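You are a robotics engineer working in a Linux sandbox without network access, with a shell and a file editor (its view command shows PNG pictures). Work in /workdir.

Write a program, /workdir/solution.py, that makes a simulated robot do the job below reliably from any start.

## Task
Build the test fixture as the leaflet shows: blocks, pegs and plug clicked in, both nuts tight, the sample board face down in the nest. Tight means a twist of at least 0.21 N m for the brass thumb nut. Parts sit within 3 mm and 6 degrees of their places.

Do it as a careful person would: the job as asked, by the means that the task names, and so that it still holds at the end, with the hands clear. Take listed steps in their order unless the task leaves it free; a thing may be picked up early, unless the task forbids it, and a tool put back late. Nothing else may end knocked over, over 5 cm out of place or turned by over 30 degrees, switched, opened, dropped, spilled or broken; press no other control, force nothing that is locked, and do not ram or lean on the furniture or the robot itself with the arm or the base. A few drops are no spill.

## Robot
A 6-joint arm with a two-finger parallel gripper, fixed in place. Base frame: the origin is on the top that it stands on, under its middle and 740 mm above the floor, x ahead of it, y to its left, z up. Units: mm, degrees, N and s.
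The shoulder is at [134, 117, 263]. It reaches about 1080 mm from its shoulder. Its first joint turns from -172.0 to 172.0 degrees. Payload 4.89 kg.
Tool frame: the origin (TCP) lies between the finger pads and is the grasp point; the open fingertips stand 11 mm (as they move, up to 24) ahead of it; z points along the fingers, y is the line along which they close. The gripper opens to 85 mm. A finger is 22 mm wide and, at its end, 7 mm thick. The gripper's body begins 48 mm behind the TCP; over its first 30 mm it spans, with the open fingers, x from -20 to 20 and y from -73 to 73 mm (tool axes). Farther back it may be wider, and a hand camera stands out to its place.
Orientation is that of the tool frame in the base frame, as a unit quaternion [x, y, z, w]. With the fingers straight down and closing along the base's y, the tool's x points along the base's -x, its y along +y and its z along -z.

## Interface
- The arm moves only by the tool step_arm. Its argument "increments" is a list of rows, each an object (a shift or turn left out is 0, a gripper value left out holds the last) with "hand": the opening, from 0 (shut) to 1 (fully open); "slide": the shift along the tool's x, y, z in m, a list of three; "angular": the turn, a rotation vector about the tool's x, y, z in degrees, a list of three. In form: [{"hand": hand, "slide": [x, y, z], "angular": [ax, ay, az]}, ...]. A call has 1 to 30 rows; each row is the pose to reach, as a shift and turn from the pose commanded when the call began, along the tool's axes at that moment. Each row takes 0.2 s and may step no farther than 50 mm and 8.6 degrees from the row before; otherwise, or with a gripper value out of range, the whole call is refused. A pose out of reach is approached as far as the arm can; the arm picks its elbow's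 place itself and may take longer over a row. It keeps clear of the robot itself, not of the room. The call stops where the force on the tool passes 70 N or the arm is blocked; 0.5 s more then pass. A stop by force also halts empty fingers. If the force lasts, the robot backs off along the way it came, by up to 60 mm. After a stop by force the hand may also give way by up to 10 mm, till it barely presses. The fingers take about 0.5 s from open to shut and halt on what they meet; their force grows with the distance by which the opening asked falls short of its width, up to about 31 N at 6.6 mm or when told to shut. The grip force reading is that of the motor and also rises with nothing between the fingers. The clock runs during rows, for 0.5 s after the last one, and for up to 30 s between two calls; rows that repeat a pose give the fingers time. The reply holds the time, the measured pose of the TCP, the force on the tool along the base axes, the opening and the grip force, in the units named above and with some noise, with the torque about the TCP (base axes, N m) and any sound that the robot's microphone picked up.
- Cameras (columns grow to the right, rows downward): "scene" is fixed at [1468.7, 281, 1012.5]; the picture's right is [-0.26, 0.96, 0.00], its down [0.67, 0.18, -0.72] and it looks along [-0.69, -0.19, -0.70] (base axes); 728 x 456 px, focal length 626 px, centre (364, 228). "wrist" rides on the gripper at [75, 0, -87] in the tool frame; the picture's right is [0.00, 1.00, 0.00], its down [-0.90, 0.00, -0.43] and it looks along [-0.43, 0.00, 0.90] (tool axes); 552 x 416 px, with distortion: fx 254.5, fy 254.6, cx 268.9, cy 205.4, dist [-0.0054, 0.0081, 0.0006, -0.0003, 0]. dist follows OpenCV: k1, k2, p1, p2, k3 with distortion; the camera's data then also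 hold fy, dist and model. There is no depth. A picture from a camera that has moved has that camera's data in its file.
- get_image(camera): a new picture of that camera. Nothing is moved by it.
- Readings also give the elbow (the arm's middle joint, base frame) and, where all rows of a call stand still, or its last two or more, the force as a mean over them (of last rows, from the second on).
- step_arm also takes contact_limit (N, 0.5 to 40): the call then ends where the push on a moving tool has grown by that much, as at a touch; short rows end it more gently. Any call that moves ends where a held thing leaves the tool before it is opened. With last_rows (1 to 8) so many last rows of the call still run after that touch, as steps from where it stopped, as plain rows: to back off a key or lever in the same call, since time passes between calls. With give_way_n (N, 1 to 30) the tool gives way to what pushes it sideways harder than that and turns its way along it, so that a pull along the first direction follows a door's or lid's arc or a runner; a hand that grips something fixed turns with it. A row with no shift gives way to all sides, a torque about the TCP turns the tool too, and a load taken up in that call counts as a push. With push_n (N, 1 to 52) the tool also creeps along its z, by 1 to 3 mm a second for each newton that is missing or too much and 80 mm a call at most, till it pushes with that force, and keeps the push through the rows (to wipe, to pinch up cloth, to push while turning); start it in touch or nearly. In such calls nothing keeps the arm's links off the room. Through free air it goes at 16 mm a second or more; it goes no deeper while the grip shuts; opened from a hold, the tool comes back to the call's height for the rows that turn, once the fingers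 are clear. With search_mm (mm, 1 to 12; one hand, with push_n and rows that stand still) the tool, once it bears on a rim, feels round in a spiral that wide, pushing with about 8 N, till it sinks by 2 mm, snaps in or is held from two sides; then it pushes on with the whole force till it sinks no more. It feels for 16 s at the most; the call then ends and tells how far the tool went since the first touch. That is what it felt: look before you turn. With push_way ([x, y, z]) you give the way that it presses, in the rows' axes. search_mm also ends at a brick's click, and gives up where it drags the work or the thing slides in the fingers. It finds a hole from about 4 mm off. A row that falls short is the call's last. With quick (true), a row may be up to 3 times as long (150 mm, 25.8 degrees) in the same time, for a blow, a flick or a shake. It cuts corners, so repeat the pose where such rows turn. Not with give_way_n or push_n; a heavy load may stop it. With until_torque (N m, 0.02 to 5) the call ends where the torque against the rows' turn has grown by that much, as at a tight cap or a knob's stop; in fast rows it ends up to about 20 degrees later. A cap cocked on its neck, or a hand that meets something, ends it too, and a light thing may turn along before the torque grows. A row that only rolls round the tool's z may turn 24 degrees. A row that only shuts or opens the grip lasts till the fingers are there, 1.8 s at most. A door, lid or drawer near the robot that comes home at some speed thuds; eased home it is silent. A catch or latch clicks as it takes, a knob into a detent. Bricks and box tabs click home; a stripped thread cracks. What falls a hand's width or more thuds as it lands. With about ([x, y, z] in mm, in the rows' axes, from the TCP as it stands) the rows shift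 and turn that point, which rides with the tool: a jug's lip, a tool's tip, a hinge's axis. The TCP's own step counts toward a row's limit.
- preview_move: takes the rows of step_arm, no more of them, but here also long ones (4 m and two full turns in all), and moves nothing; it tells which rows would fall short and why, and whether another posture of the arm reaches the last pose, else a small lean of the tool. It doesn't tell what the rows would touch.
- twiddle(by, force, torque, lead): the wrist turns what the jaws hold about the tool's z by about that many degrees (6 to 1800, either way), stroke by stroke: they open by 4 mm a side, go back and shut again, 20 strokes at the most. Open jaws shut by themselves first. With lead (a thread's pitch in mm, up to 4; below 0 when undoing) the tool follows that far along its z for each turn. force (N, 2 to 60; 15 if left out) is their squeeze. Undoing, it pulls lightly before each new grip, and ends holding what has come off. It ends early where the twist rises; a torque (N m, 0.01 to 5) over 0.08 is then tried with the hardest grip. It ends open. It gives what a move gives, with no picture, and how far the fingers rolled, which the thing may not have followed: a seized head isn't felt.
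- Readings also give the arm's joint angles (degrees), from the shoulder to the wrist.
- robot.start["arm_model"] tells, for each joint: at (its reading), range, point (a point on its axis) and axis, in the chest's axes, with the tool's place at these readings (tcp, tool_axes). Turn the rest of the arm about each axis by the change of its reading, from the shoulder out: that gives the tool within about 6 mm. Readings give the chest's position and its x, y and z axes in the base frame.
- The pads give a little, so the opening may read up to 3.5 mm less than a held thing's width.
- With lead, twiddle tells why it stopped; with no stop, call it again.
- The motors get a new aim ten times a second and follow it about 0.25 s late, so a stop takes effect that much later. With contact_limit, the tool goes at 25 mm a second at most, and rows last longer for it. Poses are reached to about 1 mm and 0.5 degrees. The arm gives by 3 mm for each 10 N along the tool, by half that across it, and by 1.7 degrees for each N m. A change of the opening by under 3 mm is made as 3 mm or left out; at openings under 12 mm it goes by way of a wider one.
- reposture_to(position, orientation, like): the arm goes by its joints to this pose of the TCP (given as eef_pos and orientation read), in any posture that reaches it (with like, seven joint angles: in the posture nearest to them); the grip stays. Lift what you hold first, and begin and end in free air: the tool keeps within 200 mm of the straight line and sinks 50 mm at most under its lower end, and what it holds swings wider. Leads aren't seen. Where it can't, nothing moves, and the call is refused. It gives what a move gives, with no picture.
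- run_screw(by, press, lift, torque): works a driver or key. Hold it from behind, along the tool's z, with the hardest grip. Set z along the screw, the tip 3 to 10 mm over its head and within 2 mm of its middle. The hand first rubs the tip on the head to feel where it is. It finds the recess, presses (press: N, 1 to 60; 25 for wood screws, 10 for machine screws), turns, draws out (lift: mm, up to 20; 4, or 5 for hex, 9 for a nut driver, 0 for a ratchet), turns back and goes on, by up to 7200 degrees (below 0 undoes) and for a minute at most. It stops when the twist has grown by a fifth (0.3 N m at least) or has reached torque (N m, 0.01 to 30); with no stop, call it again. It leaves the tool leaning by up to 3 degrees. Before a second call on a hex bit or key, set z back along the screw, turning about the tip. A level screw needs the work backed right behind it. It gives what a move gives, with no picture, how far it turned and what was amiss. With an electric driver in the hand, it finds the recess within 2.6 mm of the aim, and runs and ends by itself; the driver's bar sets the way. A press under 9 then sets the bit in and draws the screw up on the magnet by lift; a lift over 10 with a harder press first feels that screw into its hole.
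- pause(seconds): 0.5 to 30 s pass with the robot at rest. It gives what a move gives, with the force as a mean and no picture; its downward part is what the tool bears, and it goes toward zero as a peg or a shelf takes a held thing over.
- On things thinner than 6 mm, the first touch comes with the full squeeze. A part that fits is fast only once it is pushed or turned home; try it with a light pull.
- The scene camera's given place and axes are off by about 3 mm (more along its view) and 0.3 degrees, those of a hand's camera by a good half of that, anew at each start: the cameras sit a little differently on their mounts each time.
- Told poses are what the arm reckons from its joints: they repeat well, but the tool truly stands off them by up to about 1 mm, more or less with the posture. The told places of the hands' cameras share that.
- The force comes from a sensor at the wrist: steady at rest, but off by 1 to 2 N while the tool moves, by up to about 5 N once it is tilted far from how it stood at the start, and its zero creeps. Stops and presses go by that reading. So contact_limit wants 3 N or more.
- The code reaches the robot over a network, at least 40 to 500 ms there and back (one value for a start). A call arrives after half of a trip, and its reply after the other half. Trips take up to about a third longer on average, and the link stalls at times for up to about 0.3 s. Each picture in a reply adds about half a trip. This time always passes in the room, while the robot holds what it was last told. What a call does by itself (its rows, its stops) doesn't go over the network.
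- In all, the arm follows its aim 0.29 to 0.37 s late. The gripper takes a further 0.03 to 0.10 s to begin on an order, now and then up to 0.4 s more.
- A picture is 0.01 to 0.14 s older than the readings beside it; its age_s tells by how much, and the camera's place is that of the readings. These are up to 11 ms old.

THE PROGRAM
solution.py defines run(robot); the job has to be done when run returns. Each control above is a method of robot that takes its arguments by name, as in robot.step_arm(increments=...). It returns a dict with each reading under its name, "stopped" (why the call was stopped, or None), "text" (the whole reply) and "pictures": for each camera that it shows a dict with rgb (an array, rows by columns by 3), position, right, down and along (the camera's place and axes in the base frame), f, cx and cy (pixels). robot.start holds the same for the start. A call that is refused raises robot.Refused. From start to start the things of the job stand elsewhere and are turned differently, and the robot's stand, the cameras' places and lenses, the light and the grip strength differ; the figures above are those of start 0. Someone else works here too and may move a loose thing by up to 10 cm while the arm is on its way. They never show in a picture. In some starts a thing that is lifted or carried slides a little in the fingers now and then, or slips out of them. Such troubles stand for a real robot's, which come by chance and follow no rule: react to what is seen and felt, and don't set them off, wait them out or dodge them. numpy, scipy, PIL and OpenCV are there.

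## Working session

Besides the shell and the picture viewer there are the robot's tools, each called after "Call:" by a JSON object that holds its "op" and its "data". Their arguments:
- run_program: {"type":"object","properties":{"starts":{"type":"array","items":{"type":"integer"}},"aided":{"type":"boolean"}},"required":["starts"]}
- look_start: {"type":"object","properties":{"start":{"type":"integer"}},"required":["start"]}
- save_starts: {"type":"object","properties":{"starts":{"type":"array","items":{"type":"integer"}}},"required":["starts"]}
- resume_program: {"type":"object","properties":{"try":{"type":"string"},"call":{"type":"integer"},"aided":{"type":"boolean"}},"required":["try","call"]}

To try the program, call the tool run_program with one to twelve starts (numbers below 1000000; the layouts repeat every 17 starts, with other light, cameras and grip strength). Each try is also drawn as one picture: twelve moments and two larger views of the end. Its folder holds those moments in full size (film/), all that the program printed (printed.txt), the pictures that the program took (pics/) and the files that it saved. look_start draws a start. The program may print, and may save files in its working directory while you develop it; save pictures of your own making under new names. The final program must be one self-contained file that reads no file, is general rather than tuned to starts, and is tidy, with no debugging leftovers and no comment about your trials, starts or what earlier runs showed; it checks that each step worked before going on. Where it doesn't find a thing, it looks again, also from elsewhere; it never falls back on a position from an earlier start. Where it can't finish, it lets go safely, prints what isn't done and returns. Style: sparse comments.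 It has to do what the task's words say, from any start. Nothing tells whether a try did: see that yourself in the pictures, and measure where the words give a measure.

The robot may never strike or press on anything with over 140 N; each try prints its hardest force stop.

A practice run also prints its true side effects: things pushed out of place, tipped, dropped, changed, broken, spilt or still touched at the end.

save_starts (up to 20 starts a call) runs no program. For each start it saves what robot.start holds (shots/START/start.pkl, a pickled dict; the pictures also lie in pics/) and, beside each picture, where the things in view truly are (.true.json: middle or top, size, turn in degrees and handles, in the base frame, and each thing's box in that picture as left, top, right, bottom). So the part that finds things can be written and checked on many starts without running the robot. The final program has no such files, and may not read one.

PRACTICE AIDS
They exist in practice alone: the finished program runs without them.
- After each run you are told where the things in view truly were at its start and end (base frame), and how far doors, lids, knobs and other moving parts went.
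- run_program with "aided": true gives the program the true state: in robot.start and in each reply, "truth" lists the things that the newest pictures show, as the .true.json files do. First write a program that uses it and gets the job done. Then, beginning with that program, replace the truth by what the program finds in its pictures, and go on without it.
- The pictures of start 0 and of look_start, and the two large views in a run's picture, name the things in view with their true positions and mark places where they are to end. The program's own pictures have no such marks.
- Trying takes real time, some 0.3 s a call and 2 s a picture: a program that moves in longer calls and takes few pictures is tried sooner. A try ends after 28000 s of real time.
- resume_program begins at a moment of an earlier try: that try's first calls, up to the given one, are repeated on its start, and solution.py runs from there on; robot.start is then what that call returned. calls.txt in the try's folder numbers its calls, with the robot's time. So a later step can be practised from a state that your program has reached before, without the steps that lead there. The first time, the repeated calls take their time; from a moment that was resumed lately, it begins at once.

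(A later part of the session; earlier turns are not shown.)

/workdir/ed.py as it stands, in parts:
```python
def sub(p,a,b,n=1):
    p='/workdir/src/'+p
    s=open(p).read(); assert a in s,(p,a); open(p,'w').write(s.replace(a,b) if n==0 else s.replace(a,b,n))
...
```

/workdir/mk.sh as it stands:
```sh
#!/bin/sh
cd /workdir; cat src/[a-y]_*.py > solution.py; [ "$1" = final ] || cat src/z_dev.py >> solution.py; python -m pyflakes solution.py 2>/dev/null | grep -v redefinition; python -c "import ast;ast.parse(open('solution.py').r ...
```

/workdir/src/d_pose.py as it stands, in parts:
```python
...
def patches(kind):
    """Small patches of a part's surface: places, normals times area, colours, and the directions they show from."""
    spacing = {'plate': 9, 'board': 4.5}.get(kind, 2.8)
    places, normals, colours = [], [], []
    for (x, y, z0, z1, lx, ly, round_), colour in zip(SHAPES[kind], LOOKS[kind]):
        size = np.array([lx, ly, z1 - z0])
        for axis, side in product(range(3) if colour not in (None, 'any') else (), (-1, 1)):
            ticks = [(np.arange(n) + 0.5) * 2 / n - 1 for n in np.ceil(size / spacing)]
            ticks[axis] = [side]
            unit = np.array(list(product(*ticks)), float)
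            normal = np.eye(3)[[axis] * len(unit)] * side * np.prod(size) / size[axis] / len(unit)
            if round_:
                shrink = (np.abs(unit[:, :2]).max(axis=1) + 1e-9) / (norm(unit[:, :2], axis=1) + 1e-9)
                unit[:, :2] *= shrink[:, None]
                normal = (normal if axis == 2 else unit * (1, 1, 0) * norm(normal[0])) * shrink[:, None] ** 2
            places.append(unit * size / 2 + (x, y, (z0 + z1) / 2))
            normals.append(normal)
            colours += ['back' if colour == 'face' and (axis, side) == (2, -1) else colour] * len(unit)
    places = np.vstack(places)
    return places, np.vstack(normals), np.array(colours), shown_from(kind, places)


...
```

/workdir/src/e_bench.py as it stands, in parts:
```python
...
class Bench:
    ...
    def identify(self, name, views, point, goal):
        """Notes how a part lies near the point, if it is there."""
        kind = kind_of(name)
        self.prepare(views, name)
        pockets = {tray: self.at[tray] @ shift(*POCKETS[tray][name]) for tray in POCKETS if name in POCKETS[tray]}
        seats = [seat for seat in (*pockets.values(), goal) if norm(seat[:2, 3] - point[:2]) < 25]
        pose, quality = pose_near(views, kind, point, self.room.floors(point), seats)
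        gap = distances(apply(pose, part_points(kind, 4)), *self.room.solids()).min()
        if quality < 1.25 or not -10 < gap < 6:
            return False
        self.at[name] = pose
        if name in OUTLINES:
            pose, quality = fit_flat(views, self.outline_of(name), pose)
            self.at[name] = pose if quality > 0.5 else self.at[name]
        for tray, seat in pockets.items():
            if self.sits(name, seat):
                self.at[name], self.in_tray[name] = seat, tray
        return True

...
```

```bash
cd /workdir && cat src/g_job.py src/z_dev.py; cat lg.sh; cat held.py
```

```text
# ---------------------------------------------------------------- the job

PITCH, THREAD_TURN = 1.25, 2100
TIGHT, TIGHT_ENOUGH = 0.38, 0.24


class Job(Hand):
    def __init__(self, robot):
        super().__init__(robot)
        self.leaflet_home, self.done, self.turned = None, [], 0.0

    def push(self, force, search):
        down = self.arm.aim[2, :3] * -1
        options = {'push_way': down.tolist()} if down[2] < 0.999 else {}
        if search:
            options['search_mm'] = search
        self.arm.call([self.arm.aim] * 3, push_n=force, **options)

    def height_over(self, tool):
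        return self.arm.pose[2, 3] - tool[2, 3]

    def click_in(self, name, place):
        kind = kind_of(name)
        ways = [place @ turn('z', yaw) for yaw in WAYS_ROUND.get(kind, (0, 180))]
        if kind != 'peg':
            ways = [min(ways, key=lambda way: abs(wrap(yaw_of(way) - yaw_of(self.at[name]))))]
        goal = self.fetch(name, upright_grips(kind), ways)
        for search, force in ((3, 30), (5, 36), (7, 42)):
            tool = self.carry(goal, 30)
            self.arm.settle(raised(tool, TONGUE + 7), contact_limit=10)
            self.push(force, search)
            if self.arm.heard('snap') and self.height_over(tool) < 7:
                self.let_go(goal, 6)
                return
            self.arm.line(raised(self.arm.aim, 25), step=5)
        raise Trouble(f'the {name} did not click in')

    def lower(self, goal, start, enough, force):
        """Lowers the held part over posts or between guides, feeling for the way if it lands on them."""
        name, tool = self.held, self.carry(goal, start + 15)
        if not self.arm.line(raised(tool, start), step=5, contact_limit=max(force, 6)):
            self.arm.settle(raised(tool, start))
        for search in (2, 3, 5, 0):
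            self.arm.line(shift(*self.arm.aim[:2, 3] - tool[:2, 3], -3) @ tool, step=4, contact_limit=force)
            if self.height_over(tool) < enough:
                self.let_go(goal, 8)
                if not (self.confirm(name, self.snap()) and self.sits(name, goal)):
                    raise Lost(f'the {name} does not sit in its place')
                return
            if search:
                self.push(max(force, 5), search)
        self.arm.line(raised(self.arm.aim, start + 15 - self.height_over(tool)), step=5)
        raise Trouble(f'the {name} did not go down')

    def thread_on(self, name, place, *lowering):
        """Lowers a spring or the plate over the posts."""
        kind = kind_of(name)
        ways = [place @ turn('z', yaw) for yaw in WAYS_ROUND.get(kind, (0,))]
        self.lower(self.fetch(name, upright_grips(kind), ways), *lowering)

    def screw_on(self, name, place):
        goal = self.fetch(name, upright_grips('nut'), [place @ turn('z', yaw) for yaw in WAYS_ROUND['nut']])
        tool = self.carry(goal, 35)
        self.arm.settle(raised(tool, 19), contact_limit=8)
        self.push(6, 2)
        if self.height_over(tool) > 13:
            raise Trouble(f'the {name} did not find its post')
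        self.at[name], self.held, self.arm.load, self.turned = goal, None, None, 0.0
        seated = flat(*self.arm.pose[:2, 3], 0, tool[2, 3]) @ DOWN
        for _ in range(3):
            with suppress(Trouble):
                self.tighten(name, seated @ turn('z', -inverse(seated)[5]))
                if self.turned < 0.6 * THREAD_TURN:
                    break
                return self.let_go()
        raise Stuck(f'the {name} does not run down and get tight')

    def tighten(self, name, seated):
        """Turns the nut down in strokes; `seated` is the tool on the tight nut, its last joint at 0."""
        def tool(angle):
            return raised(seated, PITCH * (high - angle) / 360) @ turn('z', angle)

        def free(angle):
            return abs(angle) < 170 and self.room.clearance([seated @ turn('z', angle)], width + 10, without=(name,)) > 1

        width, twists, zero = HOLDS['nut'][0], None, None
        low = high = roll = inverse(self.arm.aim)[5]
        while free(low - 5):
            low -= 5
        while free(high + 5):
            high += 5
        while self.turned < 2 * THREAD_TURN and high - low > 30:
            if zero is None or high - roll < (30 if twists is None else 6):
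                self.arm.set_opening(width + 10)
                zero = self.arm.torque[2]
                self.arm.follow([tool(angle) for angle in np.linspace(roll, low, 17)] + [tool(low)])
                zero, roll = (zero + self.arm.torque[2]) / 2, low
                if not self.arm.grasp(width):
                    break
            if twists is None:
                angles = np.linspace(roll, high, int((high - roll) / 16) + 2)[1:]
                if self.arm.call([tool(angle) for angle in angles], until_torque=0.15):
                    twists = []
            else:
                self.arm.call([tool(roll + 3.5)] * 2)
                twists.append(self.arm.torque[2] - zero)
            before, roll = roll, inverse(self.arm.aim)[5]
            self.turned += roll - before
            # a weak grip rides over the nut's facets; the peaks of the twist then tell how tight it is
            if twists and (twists[-1] > TIGHT or len(twists) > 36 and sorted(twists)[-3] > TIGHT_ENOUGH):
                return
            if twists and len(twists) > 20 and max(twists) < 0.12:
                twists = None
        raise Trouble(f'the {name} does not get tight')

    # ------------------------------------------------------------ the sample board

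    def flip_board(self, name, edge):
        """Sets the board on the base with its wide end over the front edge, and turns it over from there."""
        grips = [grip for grip in all_grips(name) if grip.suits(self.at[name]) and grip.suits(edge)]
        self.set_down(raised(self.fetch(name, grips, [raised(edge, 7)]), -7))
        grip = Grip(56, (-28, 0, 0), 180, 76, 11)
        for _ in range(3):
            before = self.at[name]
            self.arm.travel(before @ grip.tool @ shift(z=-45), 68)
            if not self.confirm(name, self.snap()):
                raise Lost('the board is not at the edge')
            if apart(before, self.at[name]) < 5:
                break
        self.take(name, grip)
        self.arm.line(raised(self.arm.aim, 80), step=12)
        arc, resting = self.lay_down_arc()
        self.arm.travel(raised(arc[0], 40))
        self.arm.settle(raised(arc[0], 6), contact_limit=6)
        self.arm.follow(arc + arc[-1:])
        self.let_go(resting, 12)
        if not self.confirm(name, self.look(resting[:3, 3], 190)):
            raise Lost('the board does not lie face down')

    def lay_down_arc(self):
        """Tool poses that set the coil end on a free spot and pivot the board flat between the fingers."""
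        pivot = apply(self.in_hand, (-28, 0, 0))
        options = []
        for x, y, heading in product(range(-90, 91, 30), (-125, -140), range(0, 360, 15)):
            spot = self.at['base'] @ flat(x, y, heading)
            resting = spot @ FACE_DOWN
            boards = [spot @ shift(38, 0, 7) @ turn('y', lean) @ shift(-38) @ turn('x', 180) for lean in np.linspace(45, 9, 20)]
            first = boards[0] @ inv(self.in_hand)
            arc = [shift(*apply(board, (-28, 0, 0))) @ rotation(first) @ turn('y', swing) @ shift(*-pivot)
                   for board, swing in zip(boards, np.linspace(0, 18, 20))]
            options.append((self.arm.effort(first, arc[-1]) / 20 + abs(x) / 30 + abs(y + 125) / 5, arc, resting))
        solids = self.room.solids(('table',))
        for cost, arc, resting in sorted(options, key=lambda option: option[0]):
            if (cost < np.inf and least_gap(solids, balls(apply(resting, part_points('board')), 0)) > 16
                    and self.room.clearance([raised(arc[0], 40), arc[0], *way_in(arc[-1])], 68, without=('table',)) > 8):
                return arc, resting
        raise Trouble('no room to lay the board down')

    def lay_in_nest(self, name, nest):
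        grips = [Grip(56, (-3, 0, 0), yaw, 180 + tilt, depth, abs(tilt) / 10 - depth)
                 for yaw, tilt, depth in product((0, 180), (5, -5, 20, -20), (4.5, 4, 3.5, 3, 2))]
        self.lower(self.fetch(name, grips, [nest]), 22, 5.5, 3)

    # ------------------------------------------------------------ the leaflet

    def leaflet_spot(self, wish, sweep_gap):
        """The place nearest to the wish that the leaflet can be slid to."""
        base, now = self.at['base'], self.at['leaflet']
        foot = apply(inv(EASEL), oblong(420, 192, 4, 0, 0, 96, spacing=15)[:, :3])
        points = np.vstack([part_points('leaflet', 25), foot])
        solids = self.room.solids(('table', 'leaflet'))

        def gap(pose):
            return least_gap(solids, balls(apply(pose, points), 0))

        steps = product(range(-40, 181, 20), range(-40, 181, 20), range(-30, 16, 5))
        for dx, dy, yaw in sorted(steps, key=lambda step: norm(np.array(step) * (1, 1, 3))):
            middle = wish[:3, 3] + base[:3, :3] @ (dx, dy, 0)
            goal = shift(*middle) @ turn('z', yaw) @ shift(*-wish[:3, 3]) @ wish
            if apply(inv(base) @ goal, foot)[:, 1].max() < 470 and shoulder_gap(goal) > sweep_gap:
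                room = 25 if sweep_gap > 0 else 3
                if gap(goal) > room and all(gap(pose) > min(gap(now) - 2, 3) for pose in straight(now, goal, 20, 5)):
                    return goal
        raise Trouble('no room for the leaflet')

    def move_leaflet(self, wish, sweep_gap):
        """Takes the leaflet by its top edge and carries it just over the table."""
        place, goal = self.at['leaflet'], self.leaflet_spot(wish, sweep_gap)
        grips = [(abs(tilt) + self.arm.effort(place @ hold, goal @ hold) / 100, hold)
                 for yaw, tilt in product((0, 180), (0, 15, -15, 30, -30))
                 for hold in [shift(0, 300, -3) @ turn('x', -90) @ Grip(6, (0, 0, -22), yaw, tilt).tool]]
        hold = next((hold for _, hold in sorted(grips, key=lambda option: option[0])
                     if self.room.clearance(way_in(place @ hold, 90) + way_in(goal @ hold, 90), 50, without=('leaflet',)) > 15), None)
        if hold is None:
            raise Trouble('the leaflet is out of reach')
        self.arm.travel(place @ hold @ shift(z=-90), 50)
        self.arm.line(self.at['leaflet'] @ hold @ shift(z=-45))
        self.arm.settle(self.at['leaflet'] @ hold, contact_limit=5)
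        self.arm.set_opening(0)
        if 1 < self.arm.opening < 14:
            for target, options in ((raised(self.arm.aim, 7), {'step': 2}),
                                    (raised(goal @ hold, 7), {'step': 5, 'twist': 1, 'contact_limit': 8})):
                if self.arm.opening > 1:
                    self.arm.line(target, **options)
            self.arm.line(raised(self.arm.aim, (place @ hold - self.arm.aim)[2, 3]), step=2, rest=1)
            self.at['leaflet'] = self.arm.pose @ inv(hold)
        self.let_go(slack=47, back=90)

    def clear_leaflet(self):
        """Moves the leaflet back a little where the arm's shoulder would brush it."""
        for _ in range(4):
            if shoulder_gap(self.at['leaflet']) > 3:
                return
            if self.leaflet_home is None:
                self.leaflet_home = self.at['leaflet']
            self.move_leaflet(self.leaflet_home, 18)
            self.see_leaflet()
        raise Trouble('the leaflet stays in the way')

    def return_leaflet(self):
        for _ in range(3 * (self.leaflet_home is not None)):
            self.see_leaflet()
            if apart(self.at['leaflet'], self.leaflet_spot(self.leaflet_home, -99)) < 10:
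                return
            self.move_leaflet(self.leaflet_home, -99)

    # ------------------------------------------------------------ the whole

    def steps(self):
        """The leaflet's steps in order: the part, how it is fitted, and its place."""
        base = self.at['base']
        plate = base @ shift(NEST_X, 0, BASE_TOP + SPRING_HIGH)
        slot = {name: base @ shift(x, y, BASE_TOP) for name, (x, y, _, _) in SLOTS.items()}
        steps = [(name, self.click_in, slot[name]) for name in ('red', 'yellow', 'blue', 'coupler')]
        steps += [(f'spring {k + 1}', self.thread_on, base @ shift(*post, BASE_TOP), 57, 8, 6)
                  for k, post in enumerate(sorted(THREADED + PLAIN))]
        steps += [('plate', self.thread_on, plate, 40, 9, 8)]
        steps += [(f'nut {k + 1}', self.screw_on, base @ shift(*post, plate[2, 3] + PLATE_THICK))
                  for k, post in enumerate(THREADED)]
        steps += [(f'peg {k + 1}', self.click_in, plate @ shift(*socket, PLATE_THICK)) for k, socket in enumerate(SOCKETS)]
        return steps + [('plug', self.click_in, slot['plug']),
                        ('board', self.lay_in_nest, plate @ shift(z=PLATE_THICK + 7) @ turn('x', 180))]

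    def attempt(self, name, step, place, *arguments, cramped=0):
        """Does a step; where it goes wrong, the part is put down or found, set right and taken again."""
        wanted = [FACE_DOWN] if name == 'board' else stances(kind_of(name))
        for _ in range(12):
            try:
                if self.held:
                    self.put_aside()
                if name not in self.at:
                    self.locate(name, place)
                ready = not cramped and slant(self.at[name], wanted[0]) < 1
                if step in (self.thread_on, self.lay_in_nest) and self.sits(name, place):
                    return
                if ready and step in (None, self.flip_board):
                    return
                if cramped > 1 and step:
                    self.make_room(name)
                elif ready or step == self.flip_board and self.at[name][2, 2] > -0.3:
                    return step(name, place, *arguments)
                else:
                    self.regrasp(name, wanted)
                cramped = 0
            except Stuck:
                raise
            except Cramped:
                cramped += 1
            except Trouble as trouble:
                self.recover(name, trouble)
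        raise Trouble(f'the {name} could not be fitted')

    def recover(self, name, trouble):
        if self.held and isinstance(trouble, Lost):
            self.at[name] = raised(self.arm.pose @ self.in_hand, 10 - (self.arm.pose @ self.in_hand)[2, 3])
            self.held = self.arm.load = None
        if not self.held:
            if name in self.at:
                self.forget(name)
            if self.arm.aim[2, 3] < 110:
                self.back_off(50)

    def make_room(self, name):
        """Stands the nearest loose part aside, or else has the part looked at again."""
        near = [other for other in self.at if kind_of(other) in CORES and other not in (name, *self.done)
                and apart(self.at[other], self.at[name]) < 55]
        if near:
            other = min(near, key=lambda other: apart(self.at[other], self.at[name]))
            self.attempt(other, None, self.at[other], cramped=1)
        self.forget(name)

    def build(self):
        far = self.first_look()
        self.clear_leaflet()
        views = self.measure_base(far)
        self.find_things(views, ('spring tray', 'block tray', 'plate', 'board'))
        self.attempt('board', self.flip_board, self.at['base'] @ flat(NEST_X, -65.5, 90, BASE_TOP + 2))
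        for name, *step in self.steps():
            self.attempt(name, *step)
            self.done.append(name)

    def leave(self):
        """Puts down what is still held, moves the hand clear and puts the leaflet back."""
        if self.held:
            with suppress(Trouble):
                self.put_aside()
        if self.held or self.arm.aim[2, 3] < 130:
            self.let_go()
        self.return_leaflet()


def run(robot):
    job = Job(robot)
    for part in (job.build, job.leave):
        try:
            part()
        except (Trouble, robot.Refused) as trouble:
            print(f'Stopped: {trouble}.')
    missing = [name for name in (*POCKETS['block tray'], *POCKETS['spring tray'], 'plate', 'board') if name not in job.done]
    print('Not fitted: ' + ', '.join(missing) if missing else 'The fixture is built.')


# ======================= development hooks
import pickle, sys, inspect, traceback, time as _time
np.set_printoptions(suppress=True, precision=2, linewidth=200)
_TRUE = {'red': 'red probe block', 'yellow': 'yellow probe block', 'blue': 'blue probe block', 'coupler': 'coil coupler', 'plate': 'nest plate',
         'board': 'sample board', 'spring': 'green spring', 'peg': 'white guide peg', 'nut': 'brass thumb nut', 'plug': 'plug', 'leaflet': 'leaflet'}
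_log = open('log.txt', 'w')
def log(*a):
    print(*a, file=_log); _log.flush()
def _where():
    return '<'.join(f.function for f in inspect.stack()[2:9] if f.function not in ('run', '_run', 'wrapped', 'build', 'call', 'follow', 'line', 'attempt', '_new_fetch', '_new_carry', '_new_plan', '_move_fetch', '_new_tighten', '<module>', '<listcomp>', '_run_code', '_run_module_as_main', 'run_path', '_run_module_code'))
class _Spy:
    truth = []
    def __init__(self, robot):
        self.robot, self.start, self.Refused, self.n, self.job = robot, robot.start, robot.Refused, 0, None
        self.k = 0
    def step_arm(self, **k):
        r = self.robot.step_arm(**k); self.k += 1
        extra = '; '.join(l for l in r['text'].split('\n') if not l.startswith(('chest', 'elbow', 'joint', 'eef', 'orient', 'wrist_f', 'torque', 'opening', 'grip_f', 'time', 'mean f')))
        log('%d t%.0f' % (self.k, r['time']), _where()[:48], len(k['increments']), {a: b for a, b in k.items() if a != 'increments'} or '', r['eef_pos'], 'F', r['wrist_force'], 'tq', r['torque'], 'o', r['opening'], 'g', r['grip_force'], extra)
        return r
    def reposture_to(self, **k):
        r = self.robot.reposture_to(**k); self.k += 1; log(self.k, 'reposture', r['joint angles'], r['opening'], r['stopped']); return r
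    def pause(self, **k):
        self.k += 1
        return self.robot.pause(**k)
    def get_image(self, camera):
        r = self.robot.get_image(camera=camera); self.n += 1; self.k += 1
        j = self.job; w = _where()
        name = '%03d_%s_%s' % (self.n, w.split('<')[1 if '<' in w else 0], (j.held or '').replace(' ', ''))
        d = dict(r); d.update(tool=j.arm.pose, opening=j.arm.opening, at=dict(j.at), held=j.held, in_hand=getattr(j, 'in_hand', None), lens=j.lens_error, tint=j.tint, in_tray=dict(j.in_tray))
        pickle.dump(d, open(name + '.pkl', 'wb')); cv2.imwrite(name + '.png', r['pictures'][camera]['rgb'][..., ::-1])
        s = ''; _Spy.truth = r.get('truth', []) + _Spy.truth[:40] * (w.count('look_round') > 0)
        if j.held and 'truth' in r and camera == 'wrist':
            kind = kind_of(j.held); P = j.arm.pose @ j.in_hand
            pts = part_points(kind); mid = apply(P, (pts.min(0) + pts.max(0)) / 2)
            T = [t for t in r['truth'] if _TRUE[kind] in t['name']]
            if T:
                t = min(T, key=lambda t: norm(t['centre'] - mid))
                s = 'HELD %s off(tool) %s tilt %s/%.0f yaw %s/%.0f' % (j.held, j.arm.pose[:3, :3].T @ (t['centre'] - mid), t['tilt'], np.degrees(np.arccos(np.clip(P[2, 2], -1, 1))), t['yaw'], yaw_of(P))
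        log('%d PIC' % self.k, name, s)
        return r
_run = run
_init = Bench.__init__
def _new_init(self, robot):
    robot.job = self; self.held = None; _init(self, robot)
Bench.__init__ = _new_init
_fit = fit
def fit(*a, **k):
    x, q = _fit(*a, **k); log('      fit', _where()[:50], x, '%.2f' % q); return x, q
_match = match
def match(*a, **k):
    p, q = _match(*a, **k); log('      match', _where()[:50], p[:2, 3], '%.0f %.2f' % (yaw_of(p), q)); return p, q
_climb = climb
def climb(views, kind, poses, *a):
    r = _climb(views, kind, poses, *a)
    if len(views) == 1: log('      climb', _where()[:40], kind, 'q%.2f' % r[2][0], between(poses[0], r[0][0]).round(1))
    return r
_near = pose_near
def pose_near(views, kind, point, *a):
    t0 = _time.time(); P, q = _near(views, kind, point, *a); m = apply(P, middle_of(kind))
    T = [t for t in _Spy.truth if _TRUE[kind] in t['name']]; t = min(T, key=lambda t: norm(t['centre'] - m)) if T else None
    log('POSE', kind, len(views), 'q%.2f' % q, m.round(), 'tilt %.0f' % slant(P, np.eye(4)), t and 'err %s true tilt %s' % ((m - t['centre']).round(1), t['tilt']), '%.0fs' % (_time.time() - t0))
    return P, q
_plan = Hand.plan
def _new_plan(self, name, grips, goals):
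    t0 = _time.time(); g, goal, tk = _plan(self, name, grips, goals); dn = lambda p: np.degrees(np.arccos(np.clip(-(p @ g.tool)[2, 2], -1, 1)))
    log('      plan', name, len(grips), 'w%.0f cost %.1f lean %.0f->%.0f' % (g.width, g.cost, dn(self.at[name]), dn(goal)), 'goal tilt %.0f' % slant(goal, np.eye(4)), 'tucked' * tk, '%.1fs' % (_time.time() - t0))
    return g, goal, tk
Hand.plan = _new_plan
DROP = 0.0
_fetch = Hand.fetch
def _new_fetch(self, name, grips, goals):
    goal = _fetch(self, name, grips, goals)
    if not hasattr(self, 'rng'): self.rng = np.random.default_rng(int(abs(self.robot.start['pictures']['scene']['position'][0] * 1000))); self.dropped = set()
    if name not in self.dropped and self.rng.random() < (DROP.get(kind_of(name), 0) if isinstance(DROP, dict) else DROP):
        self.dropped.add(name); log('FORCED DROP', name)
        self.arm.line(raised(self.arm.aim, -self.rng.uniform(15, 35)) @ nudge([*self.rng.uniform(-3, 3, 2), 0, *self.rng.uniform(-7, 7, 3)]), rest=1)
        self.arm.set_opening(self.arm.opening + 5); raise Lost('forced')
    return goal
Hand.fetch = _new_fetch
MOVE = 0.0
_fetch2 = Hand.fetch
def _move_fetch(self, name, grips, goals):
    if not hasattr(self, 'rng2'): self.rng2 = np.random.default_rng(int(abs(self.robot.start['pictures']['scene']['position'][1] * 1000))); self.moved = set()
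    thing = self.in_tray.get(name, name)
    if name not in self.moved and self.rng2.random() < MOVE * (3 if thing in ('plate', 'board') else 1) and thing in OUTLINES and self.at[thing][2, 3] < 25:
        self.moved.add(name); a, d = self.rng2.uniform(0, 360), self.rng2.uniform(15, 100); P = self.at[thing]
        new = shift(*P[:3, 3]) @ turn('z', a) @ shift(d) @ turn('z', self.rng2.uniform(-20, 20) - a) @ rotation(P)
        if least_gap(self.room.solids(('table', 'rest', thing, *self.in_tray)), balls(apply(new, part_points(thing)), 0)) > 3:
            log('FORCED MOVE', thing, name, '%.0f' % d); self.move_to(thing, new)
    return _fetch2(self, name, grips, goals)
Hand.fetch = _move_fetch
_tighten = Job.tighten
def _new_tighten(self, *a):
    _tighten(self, *a); log('FORCED nothing: turned %.0f twist %.2f' % (self.turned, self.arm.torque[2]))
Job.tighten = _new_tighten
_carry = Hand.carry
def _new_carry(self, *a):
    r = _carry(self, *a)
    if 'truth' in self.robot.start: self.snap()
    return r
Hand.carry = _new_carry
_tinit = Trouble.__init__
def _new_tinit(self, *a):
    log('TROUBLE', type(self).__name__, a, _where()); _tinit(self, *a)
Trouble.__init__ = _new_tinit
def run(robot):
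    try:
        _run(_Spy(robot))
    except Exception:
        print(traceback.format_exc().split('\n')[-2]); log(traceback.format_exc())
#!/bin/sh
grep -v "^ *File\|^    [^ ]\|^     *[~^]*$" runs/$1/log.txt | sed 's/; the commanded pose now.*//; s/the force on the tool changed by as much as was asked/TOUCH/; s/contact_limit/cl/; s/<flip_board//; s/<board_to_edge//; s/<turn_board_over//; s/set_opening/so/; s/, /,/g; s/joints allow a turn[^]]*]//' | cut -c1-${2:-200}
import sys,re,glob,numpy as np
for d in sys.argv[1:]:
    L=open(d+'/log.txt').read().split('\n'); out=[]; last=''
    for i,l in enumerate(L):
        m=re.search(r'PIC (\d+)_(\w+?)_\w* HELD ([\w ]+) off\(tool\) \[(.*)\] tilt (\S+)/(\S+) yaw',l)
        if re.match(r'\d+ t\d',l): last=l
        if m:
            o=np.array(m.group(4).split(),float); t=abs(float(m.group(5))-float(m.group(6)))
            if np.abs(o).max()>2.5 or t>3: out.append('held %s %s %s tilt %s/%s'%(m.group(1),m.group(3),o.round(1),m.group(5),m.group(6)))
        if l.startswith('TROUBLE') and 'forced' not in l and 'no place to look' not in l and 'no room to take' not in l:
            p=last.split(); out.append(l[8:90]+' @'+' '.join(p[:2])+' '+(re.search(r'stopped in row \d+',last) or [''])[0]+' '+(re.search(r'heard.*',last) or [''])[0][:40])
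        if l.startswith(('POSE','FORCED')): out.append(l)
        if l.startswith('      plan') and ('lean 0->0' not in l) and 'board' not in l: out.append(l.strip())
        if l.startswith('Traceback'): out+=[x for x in L[i:] if x][-4:]
    print(d[5:]); print('   '+'\n   '.join(out))
```

```bash
cd /workdir && cp -r src src_bak28 && cat ed.py && python - <<'E'
from ed import *
sub('e_bench.py',"quality < 1.25 or","quality < 1.4 or")
sub('d_pose.py',"spacing = {'plate': 9, 'board': 4.5}.get(kind, 2.8)","spacing = {'plate': 9, 'board': 4.5, 'plug': 3.6}.get(kind, 2.8)")
E
./mk.sh; grep -n "^DROP\|^MOVE" solution.py
```

```text
def sub(p,a,b,n=1):
    p='/workdir/src/'+p
    s=open(p).read(); assert a in s,(p,a); open(p,'w').write(s.replace(a,b) if n==0 else s.replace(a,b,n))
def cut(p,a,b,new):
    p='/workdir/src/'+p
    s=open(p).read(); i=s.index(a); j=s.index(b,i) if b else len(s); open(p,'w').write(s[:i]+new+s[j:])
1804:DROP = 0.0
1815:MOVE = 0.0
```

Call:
{"op": "run_program", "data": {"starts": [10,11,12,13,14,15,16], "aided": true}}

```text
start 10: the program ran to its end; ended at 1132 s after 456 calls; force stops 0; side effects: none; picture: runs/029_start10/film.png
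truly, at the start (base frame, mm): nest plate middle [625.0, 326.0, 16.0], turned 36.0 degrees; green spring middle [731.0, 171.0, 19.0], turned 46.0 degrees; green spring middle [759.0, 199.0, 19.0], turned 46.0 degrees; green spring middle [787.0, 228.0, 19.0], turned 46.0 degrees; green spring middle [815.0, 257.0, 19.0], turned 46.0 degrees; sample board middle [208.0, -147.0, 19.0], turned -58.0 degrees; red probe block middle [337.0, -210.0, 23.0], turned 63.0 degrees; yellow probe block middle [372.0, -142.0, 23.0], turned 63.0 degrees; blue probe block middle [302.0, -277.0, 23.0], turned 63.0 degrees; coil coupler middle [320.0, -243.0, 19.0], turned 63.0 degrees; brass thumb nut middle [883.0, 255.0, 21.0], turned 46.0 degrees; brass thumb nut middle [847.0, 290.0, 21.0], turned 46.0 degrees; white guide peg middle [767.0, 136.0, 18.0], turned 46.0 degrees; white guide peg middle [795.0, 164.0, 18.0], turned 46.0 degrees; white guide peg middle [822.0, 193.0, 18.0], turned 46.0 degrees; white guide peg middle [850.0, 222.0, 18.0], turned 46.0 degrees
truly, at the end (base frame, mm): nest plate middle [452.0, 70.0, 72.0], turned 45.0 degrees; sample board middle [453.0, 70.0, 71.0], turned 135.0 degrees; brass thumb nut middle [431.0, -21.0, 73.0], turned 19.0 degrees; brass thumb nut middle [474.0, 163.0, 73.0], turned 173.0 degrees; white guide peg middle [406.0, 74.0, 71.0], turned 45.0 degrees; white guide peg middle [456.0, 24.0, 71.0], turned -134.0 degrees; white guide peg middle [460.0, 105.0, 71.0], turned 45.0 degrees; white guide peg middle [499.0, 66.0, 71.0], turned 45.0 degrees; coding plug middle [540.0, 158.0, 47.0], turned 45.0 degrees; leaflet middle [316.0, 339.0, 133.0], turned 38.0 degrees; probe block holder middle [337.0, -210.0, 7.0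], turned 63.0 degrees; sample rest middle [208.0, -147.0, 7.0], turned 32.0 degrees; spring holder middle [808.0, 214.0, 7.0], turned 46.0 degrees
The fixture is built.

start 11: the program ran to its end; ended at 874 s after 423 calls; force stops 0; side effects: none; picture: runs/029_start11/film.png
truly, at the start (base frame, mm): nest plate middle [306.0, -174.0, 16.0], turned 97.0 degrees; green spring middle [436.0, -335.0, 19.0], turned 92.0 degrees; green spring middle [435.0, -295.0, 19.0], turned 92.0 degrees; green spring middle [433.0, -255.0, 19.0], turned 92.0 degrees; green spring middle [432.0, -215.0, 19.0], turned 92.0 degrees; sample board middle [240.0, -713.0, 19.0], turned 10.0 degrees; red probe block middle [367.0, -775.0, 23.0], turned 99.0 degrees; yellow probe block middle [355.0, -700.0, 23.0], turned 99.0 degrees; blue probe block middle [379.0, -850.0, 23.0], turned 99.0 degrees; coil coupler middle [373.0, -812.0, 19.0], turned 99.0 degrees; brass thumb nut middle [481.0, -166.0, 21.0], turned 92.0 degrees; brass thumb nut middle [431.0, -168.0, 21.0], turned 92.0 degrees; white guide peg middle [486.0, -333.0, 18.0], turned 92.0 degrees; white guide peg middle [485.0, -293.0, 18.0], turned 92.0 degrees; white guide peg middle [483.0, -253.0, 18.0], turned 92.0 degrees; white guide peg middle [482.0, -213.0, 18.0], turned 92.0 degrees
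truly, at the end (base frame, mm): nest plate middle [320.0, -480.0, 72.0], turned 90.0 degrees; green spring middle [370.0, -560.0, 45.0], turned 99.0 degrees; green spring middle [370.0, -399.0, 45.0], turned 94.0 degrees; sample board middle [321.0, -480.0, 71.0], turned -180.0 degrees; brass thumb nut middle [370.0, -560.0, 73.0], turned 4.0 degrees; brass thumb nut middle [270.0, -400.0, 73.0], turned 64.0 degrees; white guide peg middle [284.0, -510.0, 71.0], turned 90.0 degrees; white guide peg middle [356.0, -511.0, 71.0], turned -89.0 degrees; white guide peg middle [301.0, -450.0, 71.0], turned -179.0 degrees; white guide peg middle [356.0, -451.0, 71.0], turned 0.0 degrees; coding plug middle [320.0, -356.0, 47.0], turned 90.0 degrees; sample rest middle [240.0, -713.0, 7.0], turned 100.0 degrees; leaflet middle [61.0, -604.0, 133.0], turned 98.0 degrees; spring holder middle [458.0, -249.0, 7.0], turned 92.0 degrees; probe block holder middle [367.0, -775.0, 7.0], turned 99.0 degrees
The fixture is built.

start 12: the program ran to its end; ended at 936 s after 388 calls; force stops 0; side effects: none; picture: runs/029_start12/film.png
truly, at the start (base frame, mm): nest plate middle [651.0, 398.0, 16.0], turned 50.0 degrees; green spring middle [711.0, 247.0, 19.0], turned 27.0 degrees; green spring middle [746.0, 265.0, 19.0], turned 27.0 degrees; green spring middle [782.0, 283.0, 19.0], turned 27.0 degrees; green spring middle [818.0, 301.0, 19.0], turned 27.0 degrees; sample board middle [271.0, -79.0, 19.0], turned -61.0 degrees; red probe block middle [393.0, -177.0, 23.0], turned 64.0 degrees; yellow probe block middle [427.0, -109.0, 23.0], turned 64.0 degrees; blue probe block middle [359.0, -245.0, 23.0], turned 64.0 degrees; coil coupler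 middle [376.0, -211.0, 19.0], turned 64.0 degrees; brass thumb nut middle [882.0, 277.0, 21.0], turned 27.0 degrees; brass thumb nut middle [860.0, 322.0, 21.0], turned 27.0 degrees; white guide peg middle [733.0, 202.0, 18.0], turned 27.0 degrees; white guide peg middle [769.0, 220.0, 18.0], turned 27.0 degrees; white guide peg middle [805.0, 238.0, 18.0], turned 27.0 degrees; white guide peg middle [840.0, 256.0, 18.0], turned 27.0 degrees
truly, at the end (base frame, mm): nest plate middle [452.0, 70.0, 72.0], turned 45.0 degrees; green spring middle [361.0, 50.0, 45.0], turned -45.0 degrees; green spring middle [545.0, 92.0, 45.0], turned 45.0 degrees; green spring middle [474.0, 162.0, 45.0], turned 35.0 degrees; sample board middle [452.0, 71.0, 71.0], turned 135.0 degrees; yellow probe block middle [444.0, 62.0, 43.0], turned 45.0 degrees; brass thumb nut middle [431.0, -21.0, 73.0], turned 22.0 degrees; brass thumb nut middle [474.0, 163.0, 73.0], turned 20.0 degrees; white guide peg middle [406.0, 74.0, 71.0], turned 45.0 degrees; white guide peg middle [457.0, 23.0, 71.0], turned 136.0 degrees; white guide peg middle [460.0, 105.0, 71.0], turned 135.0 degrees; white guide peg middle [499.0, 66.0, 71.0], turned 134.0 degrees; coding plug middle [540.0, 158.0, 47.0], turned 45.0 degrees; leaflet middle [346.0, 284.0, 133.0], turned 50.0 degrees
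The fixture is built.

start 13: the program ran to its end; ended at 1015 s after 382 calls; force stops 0; side effects: none; picture: runs/029_start13/film.png
truly, at the start (base frame, mm): nest plate middle [674.0, 328.0, 16.0], turned 30.0 degrees; green spring middle [703.0, 166.0, 19.0], turned 47.0 degrees; green spring middle [730.0, 195.0, 19.0], turned 47.0 degrees; green spring middle [758.0, 224.0, 19.0], turned 47.0 degrees; green spring middle [785.0, 254.0, 19.0], turned 47.0 degrees; sample board middle [323.0, -110.0, 19.0], turned -83.0 degrees; red probe block middle [357.0, -249.0, 23.0], turned 40.0 degrees; yellow probe block middle [416.0, -200.0, 23.0], turned 40.0 degrees; blue probe block middle [299.0, -298.0, 23.0], turned 40.0 degrees; coil coupler middle [328.0, -273.0, 19.0], turned 40.0 degrees; brass thumb nut middle [854.0, 254.0, 21.0], turned 47.0 degrees; brass thumb nut middle [817.0, 288.0, 21.0], turned 47.0 degrees; white guide peg middle [740.0, 132.0, 18.0], turned 47.0 degrees; white guide peg middle [767.0, 161.0, 18.0], turned 47.0 degrees; white guide peg middle [794.0, 190.0, 18.0], turned 47.0 degrees; white guide peg middle [822.0, 219.0, 18.0], turned 47.0 degrees
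truly, at the end (base frame, mm): nest plate middle [453.0, 70.0, 72.0], turned 45.0 degrees; green spring middle [361.0, 49.0, 45.0], turned 70.0 degrees; green spring middle [473.0, 163.0, 45.0], turned 45.0 degrees; sample board middle [453.0, 71.0, 71.0], turned 135.0 degrees; brass thumb nut middle [431.0, -21.0, 73.0], turned 17.0 degrees; brass thumb nut middle [474.0, 163.0, 73.0], turned 18.0 degrees; white guide peg middle [406.0, 74.0, 71.0], turned 45.0 degrees; white guide peg middle [457.0, 23.0, 71.0], turned -134.0 degrees; white guide peg middle [461.0, 105.0, 71.0], turned 135.0 degrees; white guide peg middle [499.0, 66.0, 71.0], turned 135.0 degrees; coding plug middle [540.0, 158.0, 47.0], turned 45.0 degrees; leaflet middle [350.0, 252.0, 133.0], turned 38.0 degrees
The fixture is built.

start 14: the program ran to its end; ended at 1018 s after 465 calls; force stops 0; side effects: none; picture: runs/029_start14/film.png
truly, at the start (base frame, mm): nest plate middle [632.0, 394.0, 16.0], turned 60.0 degrees; green spring middle [650.0, 205.0, 19.0], turned 25.0 degrees; green spring middle [686.0, 222.0, 19.0], turned 25.0 degrees; green spring middle [723.0, 239.0, 19.0], turned 25.0 degrees; green spring middle [759.0, 256.0, 19.0], turned 25.0 degrees; sample board middle [251.0, -43.0, 19.0], turned -39.0 degrees; red probe block middle [331.0, -139.0, 23.0], turned 38.0 degrees; yellow probe block middle [391.0, -92.0, 23.0], turned 38.0 degrees; blue probe block middle [271.0, -186.0, 23.0], turned 38.0 degrees; coil coupler middle [301.0, -163.0, 19.0], turned 38.0 degrees; brass thumb nut middle [823.0, 231.0, 21.0], turned 25.0 degrees; brass thumb nut middle [801.0, 276.0, 21.0], turned 25.0 degrees; white guide peg middle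 [671.0, 160.0, 18.0], turned 25.0 degrees; white guide peg middle [707.0, 177.0, 18.0], turned 25.0 degrees; white guide peg middle [744.0, 194.0, 18.0], turned 25.0 degrees; white guide peg middle [780.0, 211.0, 18.0], turned 25.0 degrees
truly, at the end (base frame, mm): nest plate middle [453.0, 71.0, 72.0], turned 45.0 degrees; green spring middle [360.0, 50.0, 45.0], turned 45.0 degrees; green spring middle [545.0, 92.0, 45.0], turned 45.0 degrees; green spring middle [474.0, 162.0, 45.0], turned 45.0 degrees; sample board middle [452.0, 71.0, 71.0], turned 135.0 degrees; brass thumb nut middle [431.0, -21.0, 73.0], turned 20.0 degrees; brass thumb nut middle [474.0, 163.0, 73.0], turned 20.0 degrees; white guide peg middle [406.0, 75.0, 71.0], turned -46.0 degrees; white guide peg middle [457.0, 24.0, 71.0], turned -135.0 degrees; white guide peg middle [461.0, 105.0, 71.0], turned 45.0 degrees; white guide peg middle [499.0, 66.0, 71.0], turned 45.0 degrees; coding plug middle [540.0, 158.0, 47.0], turned 45.0 degrees; leaflet middle [311.0, 291.0, 133.0], turned 45.0 degrees
The fixture is built.

start 15: the program ran to its end; ended at 980 s after 442 calls; force stops 0; side effects: none; picture: runs/029_start15/film.png
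truly, at the start (base frame, mm): nest plate middle [640.0, 324.0, 16.0], turned 44.0 degrees; green spring middle [636.0, 89.0, 19.0], turned 45.0 degrees; green spring middle [664.0, 118.0, 19.0], turned 45.0 degrees; green spring middle [693.0, 146.0, 19.0], turned 45.0 degrees; green spring middle [721.0, 174.0, 19.0], turned 45.0 degrees; sample board middle [238.0, -26.0, 19.0], turned -78.0 degrees; red probe block middle [320.0, -201.0, 23.0], turned 42.0 degrees; yellow probe block middle [376.0, -149.0, 23.0], turned 42.0 degrees; blue probe block middle [264.0, -252.0, 23.0], turned 42.0 degrees; coil coupler middle [292.0, -226.0, 19.0], turned 42.0 degrees; brass thumb nut middle [790.0, 171.0, 21.0], turned 45.0 degrees; brass thumb nut middle [755.0, 207.0, 21.0], turned 45.0 degrees; white guide peg middle [671.0, 54.0, 18.0], turned 45.0 degrees; white guide peg middle [699.0, 82.0, 18.0], turned 45.0 degrees; white guide peg middle [728.0, 110.0, 18.0], turned 45.0 degrees; white guide peg middle [756.0, 138.0, 18.0], turned 45.0 degrees
truly, at the end (base frame, mm): nest plate middle [452.0, 70.0, 72.0], turned 45.0 degrees; green spring middle [361.0, 49.0, 45.0], turned 45.0 degrees; green spring middle [544.0, 92.0, 45.0], turned 45.0 degrees; green spring middle [474.0, 163.0, 45.0], turned 45.0 degrees; sample board middle [452.0, 69.0, 71.0], turned 135.0 degrees; yellow probe block middle [444.0, 62.0, 43.0], turned 45.0 degrees; brass thumb nut middle [431.0, -21.0, 73.0], turned 21.0 degrees; brass thumb nut middle [474.0, 163.0, 73.0], turned 22.0 degrees; white guide peg middle [406.0, 74.0, 71.0], turned -45.0 degrees; white guide peg middle [456.0, 23.0, 71.0], turned -135.0 degrees; white guide peg middle [460.0, 105.0, 71.0], turned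 135.0 degrees; white guide peg middle [499.0, 66.0, 71.0], turned -45.0 degrees; coding plug middle [540.0, 158.0, 47.0], turned 45.0 degrees; leaflet middle [338.0, 295.0, 133.0], turned 41.0 degrees
The fixture is built.

start 16: the program ran to its end; ended at 911 s after 380 calls; force stops 0; side effects: none; picture: runs/029_start16/film.png
truly, at the start (base frame, mm): nest plate middle [668.0, 325.0, 16.0], turned 61.0 degrees; green spring middle [666.0, 113.0, 19.0], turned 46.0 degrees; green spring middle [694.0, 141.0, 19.0], turned 46.0 degrees; green spring middle [722.0, 170.0, 19.0], turned 46.0 degrees; green spring middle [749.0, 199.0, 19.0], turned 46.0 degrees; sample board middle [278.0, -53.0, 19.0], turned -39.0 degrees; red probe block middle [390.0, -195.0, 23.0], turned 39.0 degrees; yellow probe block middle [449.0, -148.0, 23.0], turned 39.0 degrees; blue probe block middle [331.0, -243.0, 23.0], turned 39.0 degrees; coil coupler middle [360.0, -219.0, 19.0], turned 39.0 degrees; brass thumb nut middle [818.0, 199.0, 21.0], turned 46.0 degrees; brass thumb nut middle [782.0, 233.0, 21.0], turned 46.0 degrees; white guide peg middle [703.0, 78.0, 18.0], turned 46.0 degrees; white guide peg middle [730.0, 107.0, 18.0], turned 46.0 degrees; white guide peg middle [758.0, 136.0, 18.0], turned 46.0 degrees; white guide peg middle [785.0, 165.0, 18.0], turned 46.0 degrees
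truly, at the end (base frame, mm): nest plate middle [453.0, 70.0, 72.0], turned 45.0 degrees; green spring middle [361.0, 49.0, 45.0], turned 46.0 degrees; green spring middle [474.0, 162.0, 45.0], turned 45.0 degrees; sample board middle [453.0, 70.0, 71.0], turned 136.0 degrees; brass thumb nut middle [431.0, -21.0, 73.0], turned 17.0 degrees; brass thumb nut middle [474.0, 163.0, 73.0], turned 19.0 degrees; white guide peg middle [406.0, 75.0, 71.0], turned 45.0 degrees; white guide peg middle [457.0, 23.0, 71.0], turned -135.0 degrees; white guide peg middle [460.0, 105.0, 71.0], turned -45.0 degrees; white guide peg middle [499.0, 66.0, 71.0], turned 45.0 degrees; coding plug middle [540.0, 159.0, 47.0], turned 45.0 degrees; leaflet middle [299.0, 343.0, 133.0], turned 23.0 degrees
The fixture is built.
```

```bash
cd /workdir && python held.py runs/029_*
```

```text
029_start10
   held 017 blue [ 0.2 -0.4  3.2] tilt 0/0
   FORCED nothing: turned 2276 twist 0.36
   Lost ('it left the fingers',) fetch<screw_on @264 t592 stopped in row 9 
   POSE nut 3 q2.01 [876. 317.  15.] tilt 140 err [-0.3  1.8 -0. ] true tilt 140 19s
   plan nut 2 260 w28 cost -2.3 lean 34->20 goal tilt 90  1.3s
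   POSE nut 3 q2.39 [646. 244.  14.] tilt 90 err [-0.5  1.  -0.2] true tilt 90 19s
   plan nut 2 46 w28 cost -3.0 lean 60->30 goal tilt 0  0.2s
   Lost ('it left the fingers',) travel<carry<set_down<regrasp @302 t715 stopped in row 5 
   POSE nut 3 q2.33 [652. 248.  14.] tilt 90 err [-0.2  1.2 -0.2] true tilt 90 18s
   plan nut 2 46 w28 cost -3.0 lean 60->30 goal tilt 0  0.2s
   POSE nut 3 q3.22 [645. 243.   8.] tilt 0 err [ 0.2  1.2 -0.5] true tilt 0 15s
   FORCED nothing: turned 2206 twist 0.36
029_start11
   FORCED nothing: turned 2306 twist 0.23
   FORCED nothing: turned 2312 twist 0.01
029_start12
   FORCED nothing: turned 2184 twist 0.40
   FORCED nothing: turned 2240 twist 0.40
029_start13
   FORCED nothing: turned 2217 twist 0.41
   FORCED nothing: turned 2182 twist 0.49
029_start14
   plan blue 98 w44 cost 17.5 lean 16->16 goal tilt 0  0.4s
   plan coupler 98 w32 cost 8.0 lean 8->8 goal tilt 0  0.2s
   Lost ('the plate is not where it was',) fetch<thread_on @173 t379  
   POSE plate 3 q2.44 [707. 422.  16.] tilt 0 err [ 0.2 -0.1  0. ] true tilt 0 28s
   FORCED nothing: turned 2307 twist 0.26
   FORCED nothing: turned 2303 twist 0.30
029_start15
   FORCED nothing: turned 2302 twist 0.30
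   FORCED nothing: turned 2303 twist 0.21
029_start16
   FORCED nothing: turned 2219 twist 0.48
   FORCED nothing: turned 2182 twist 0.45
```

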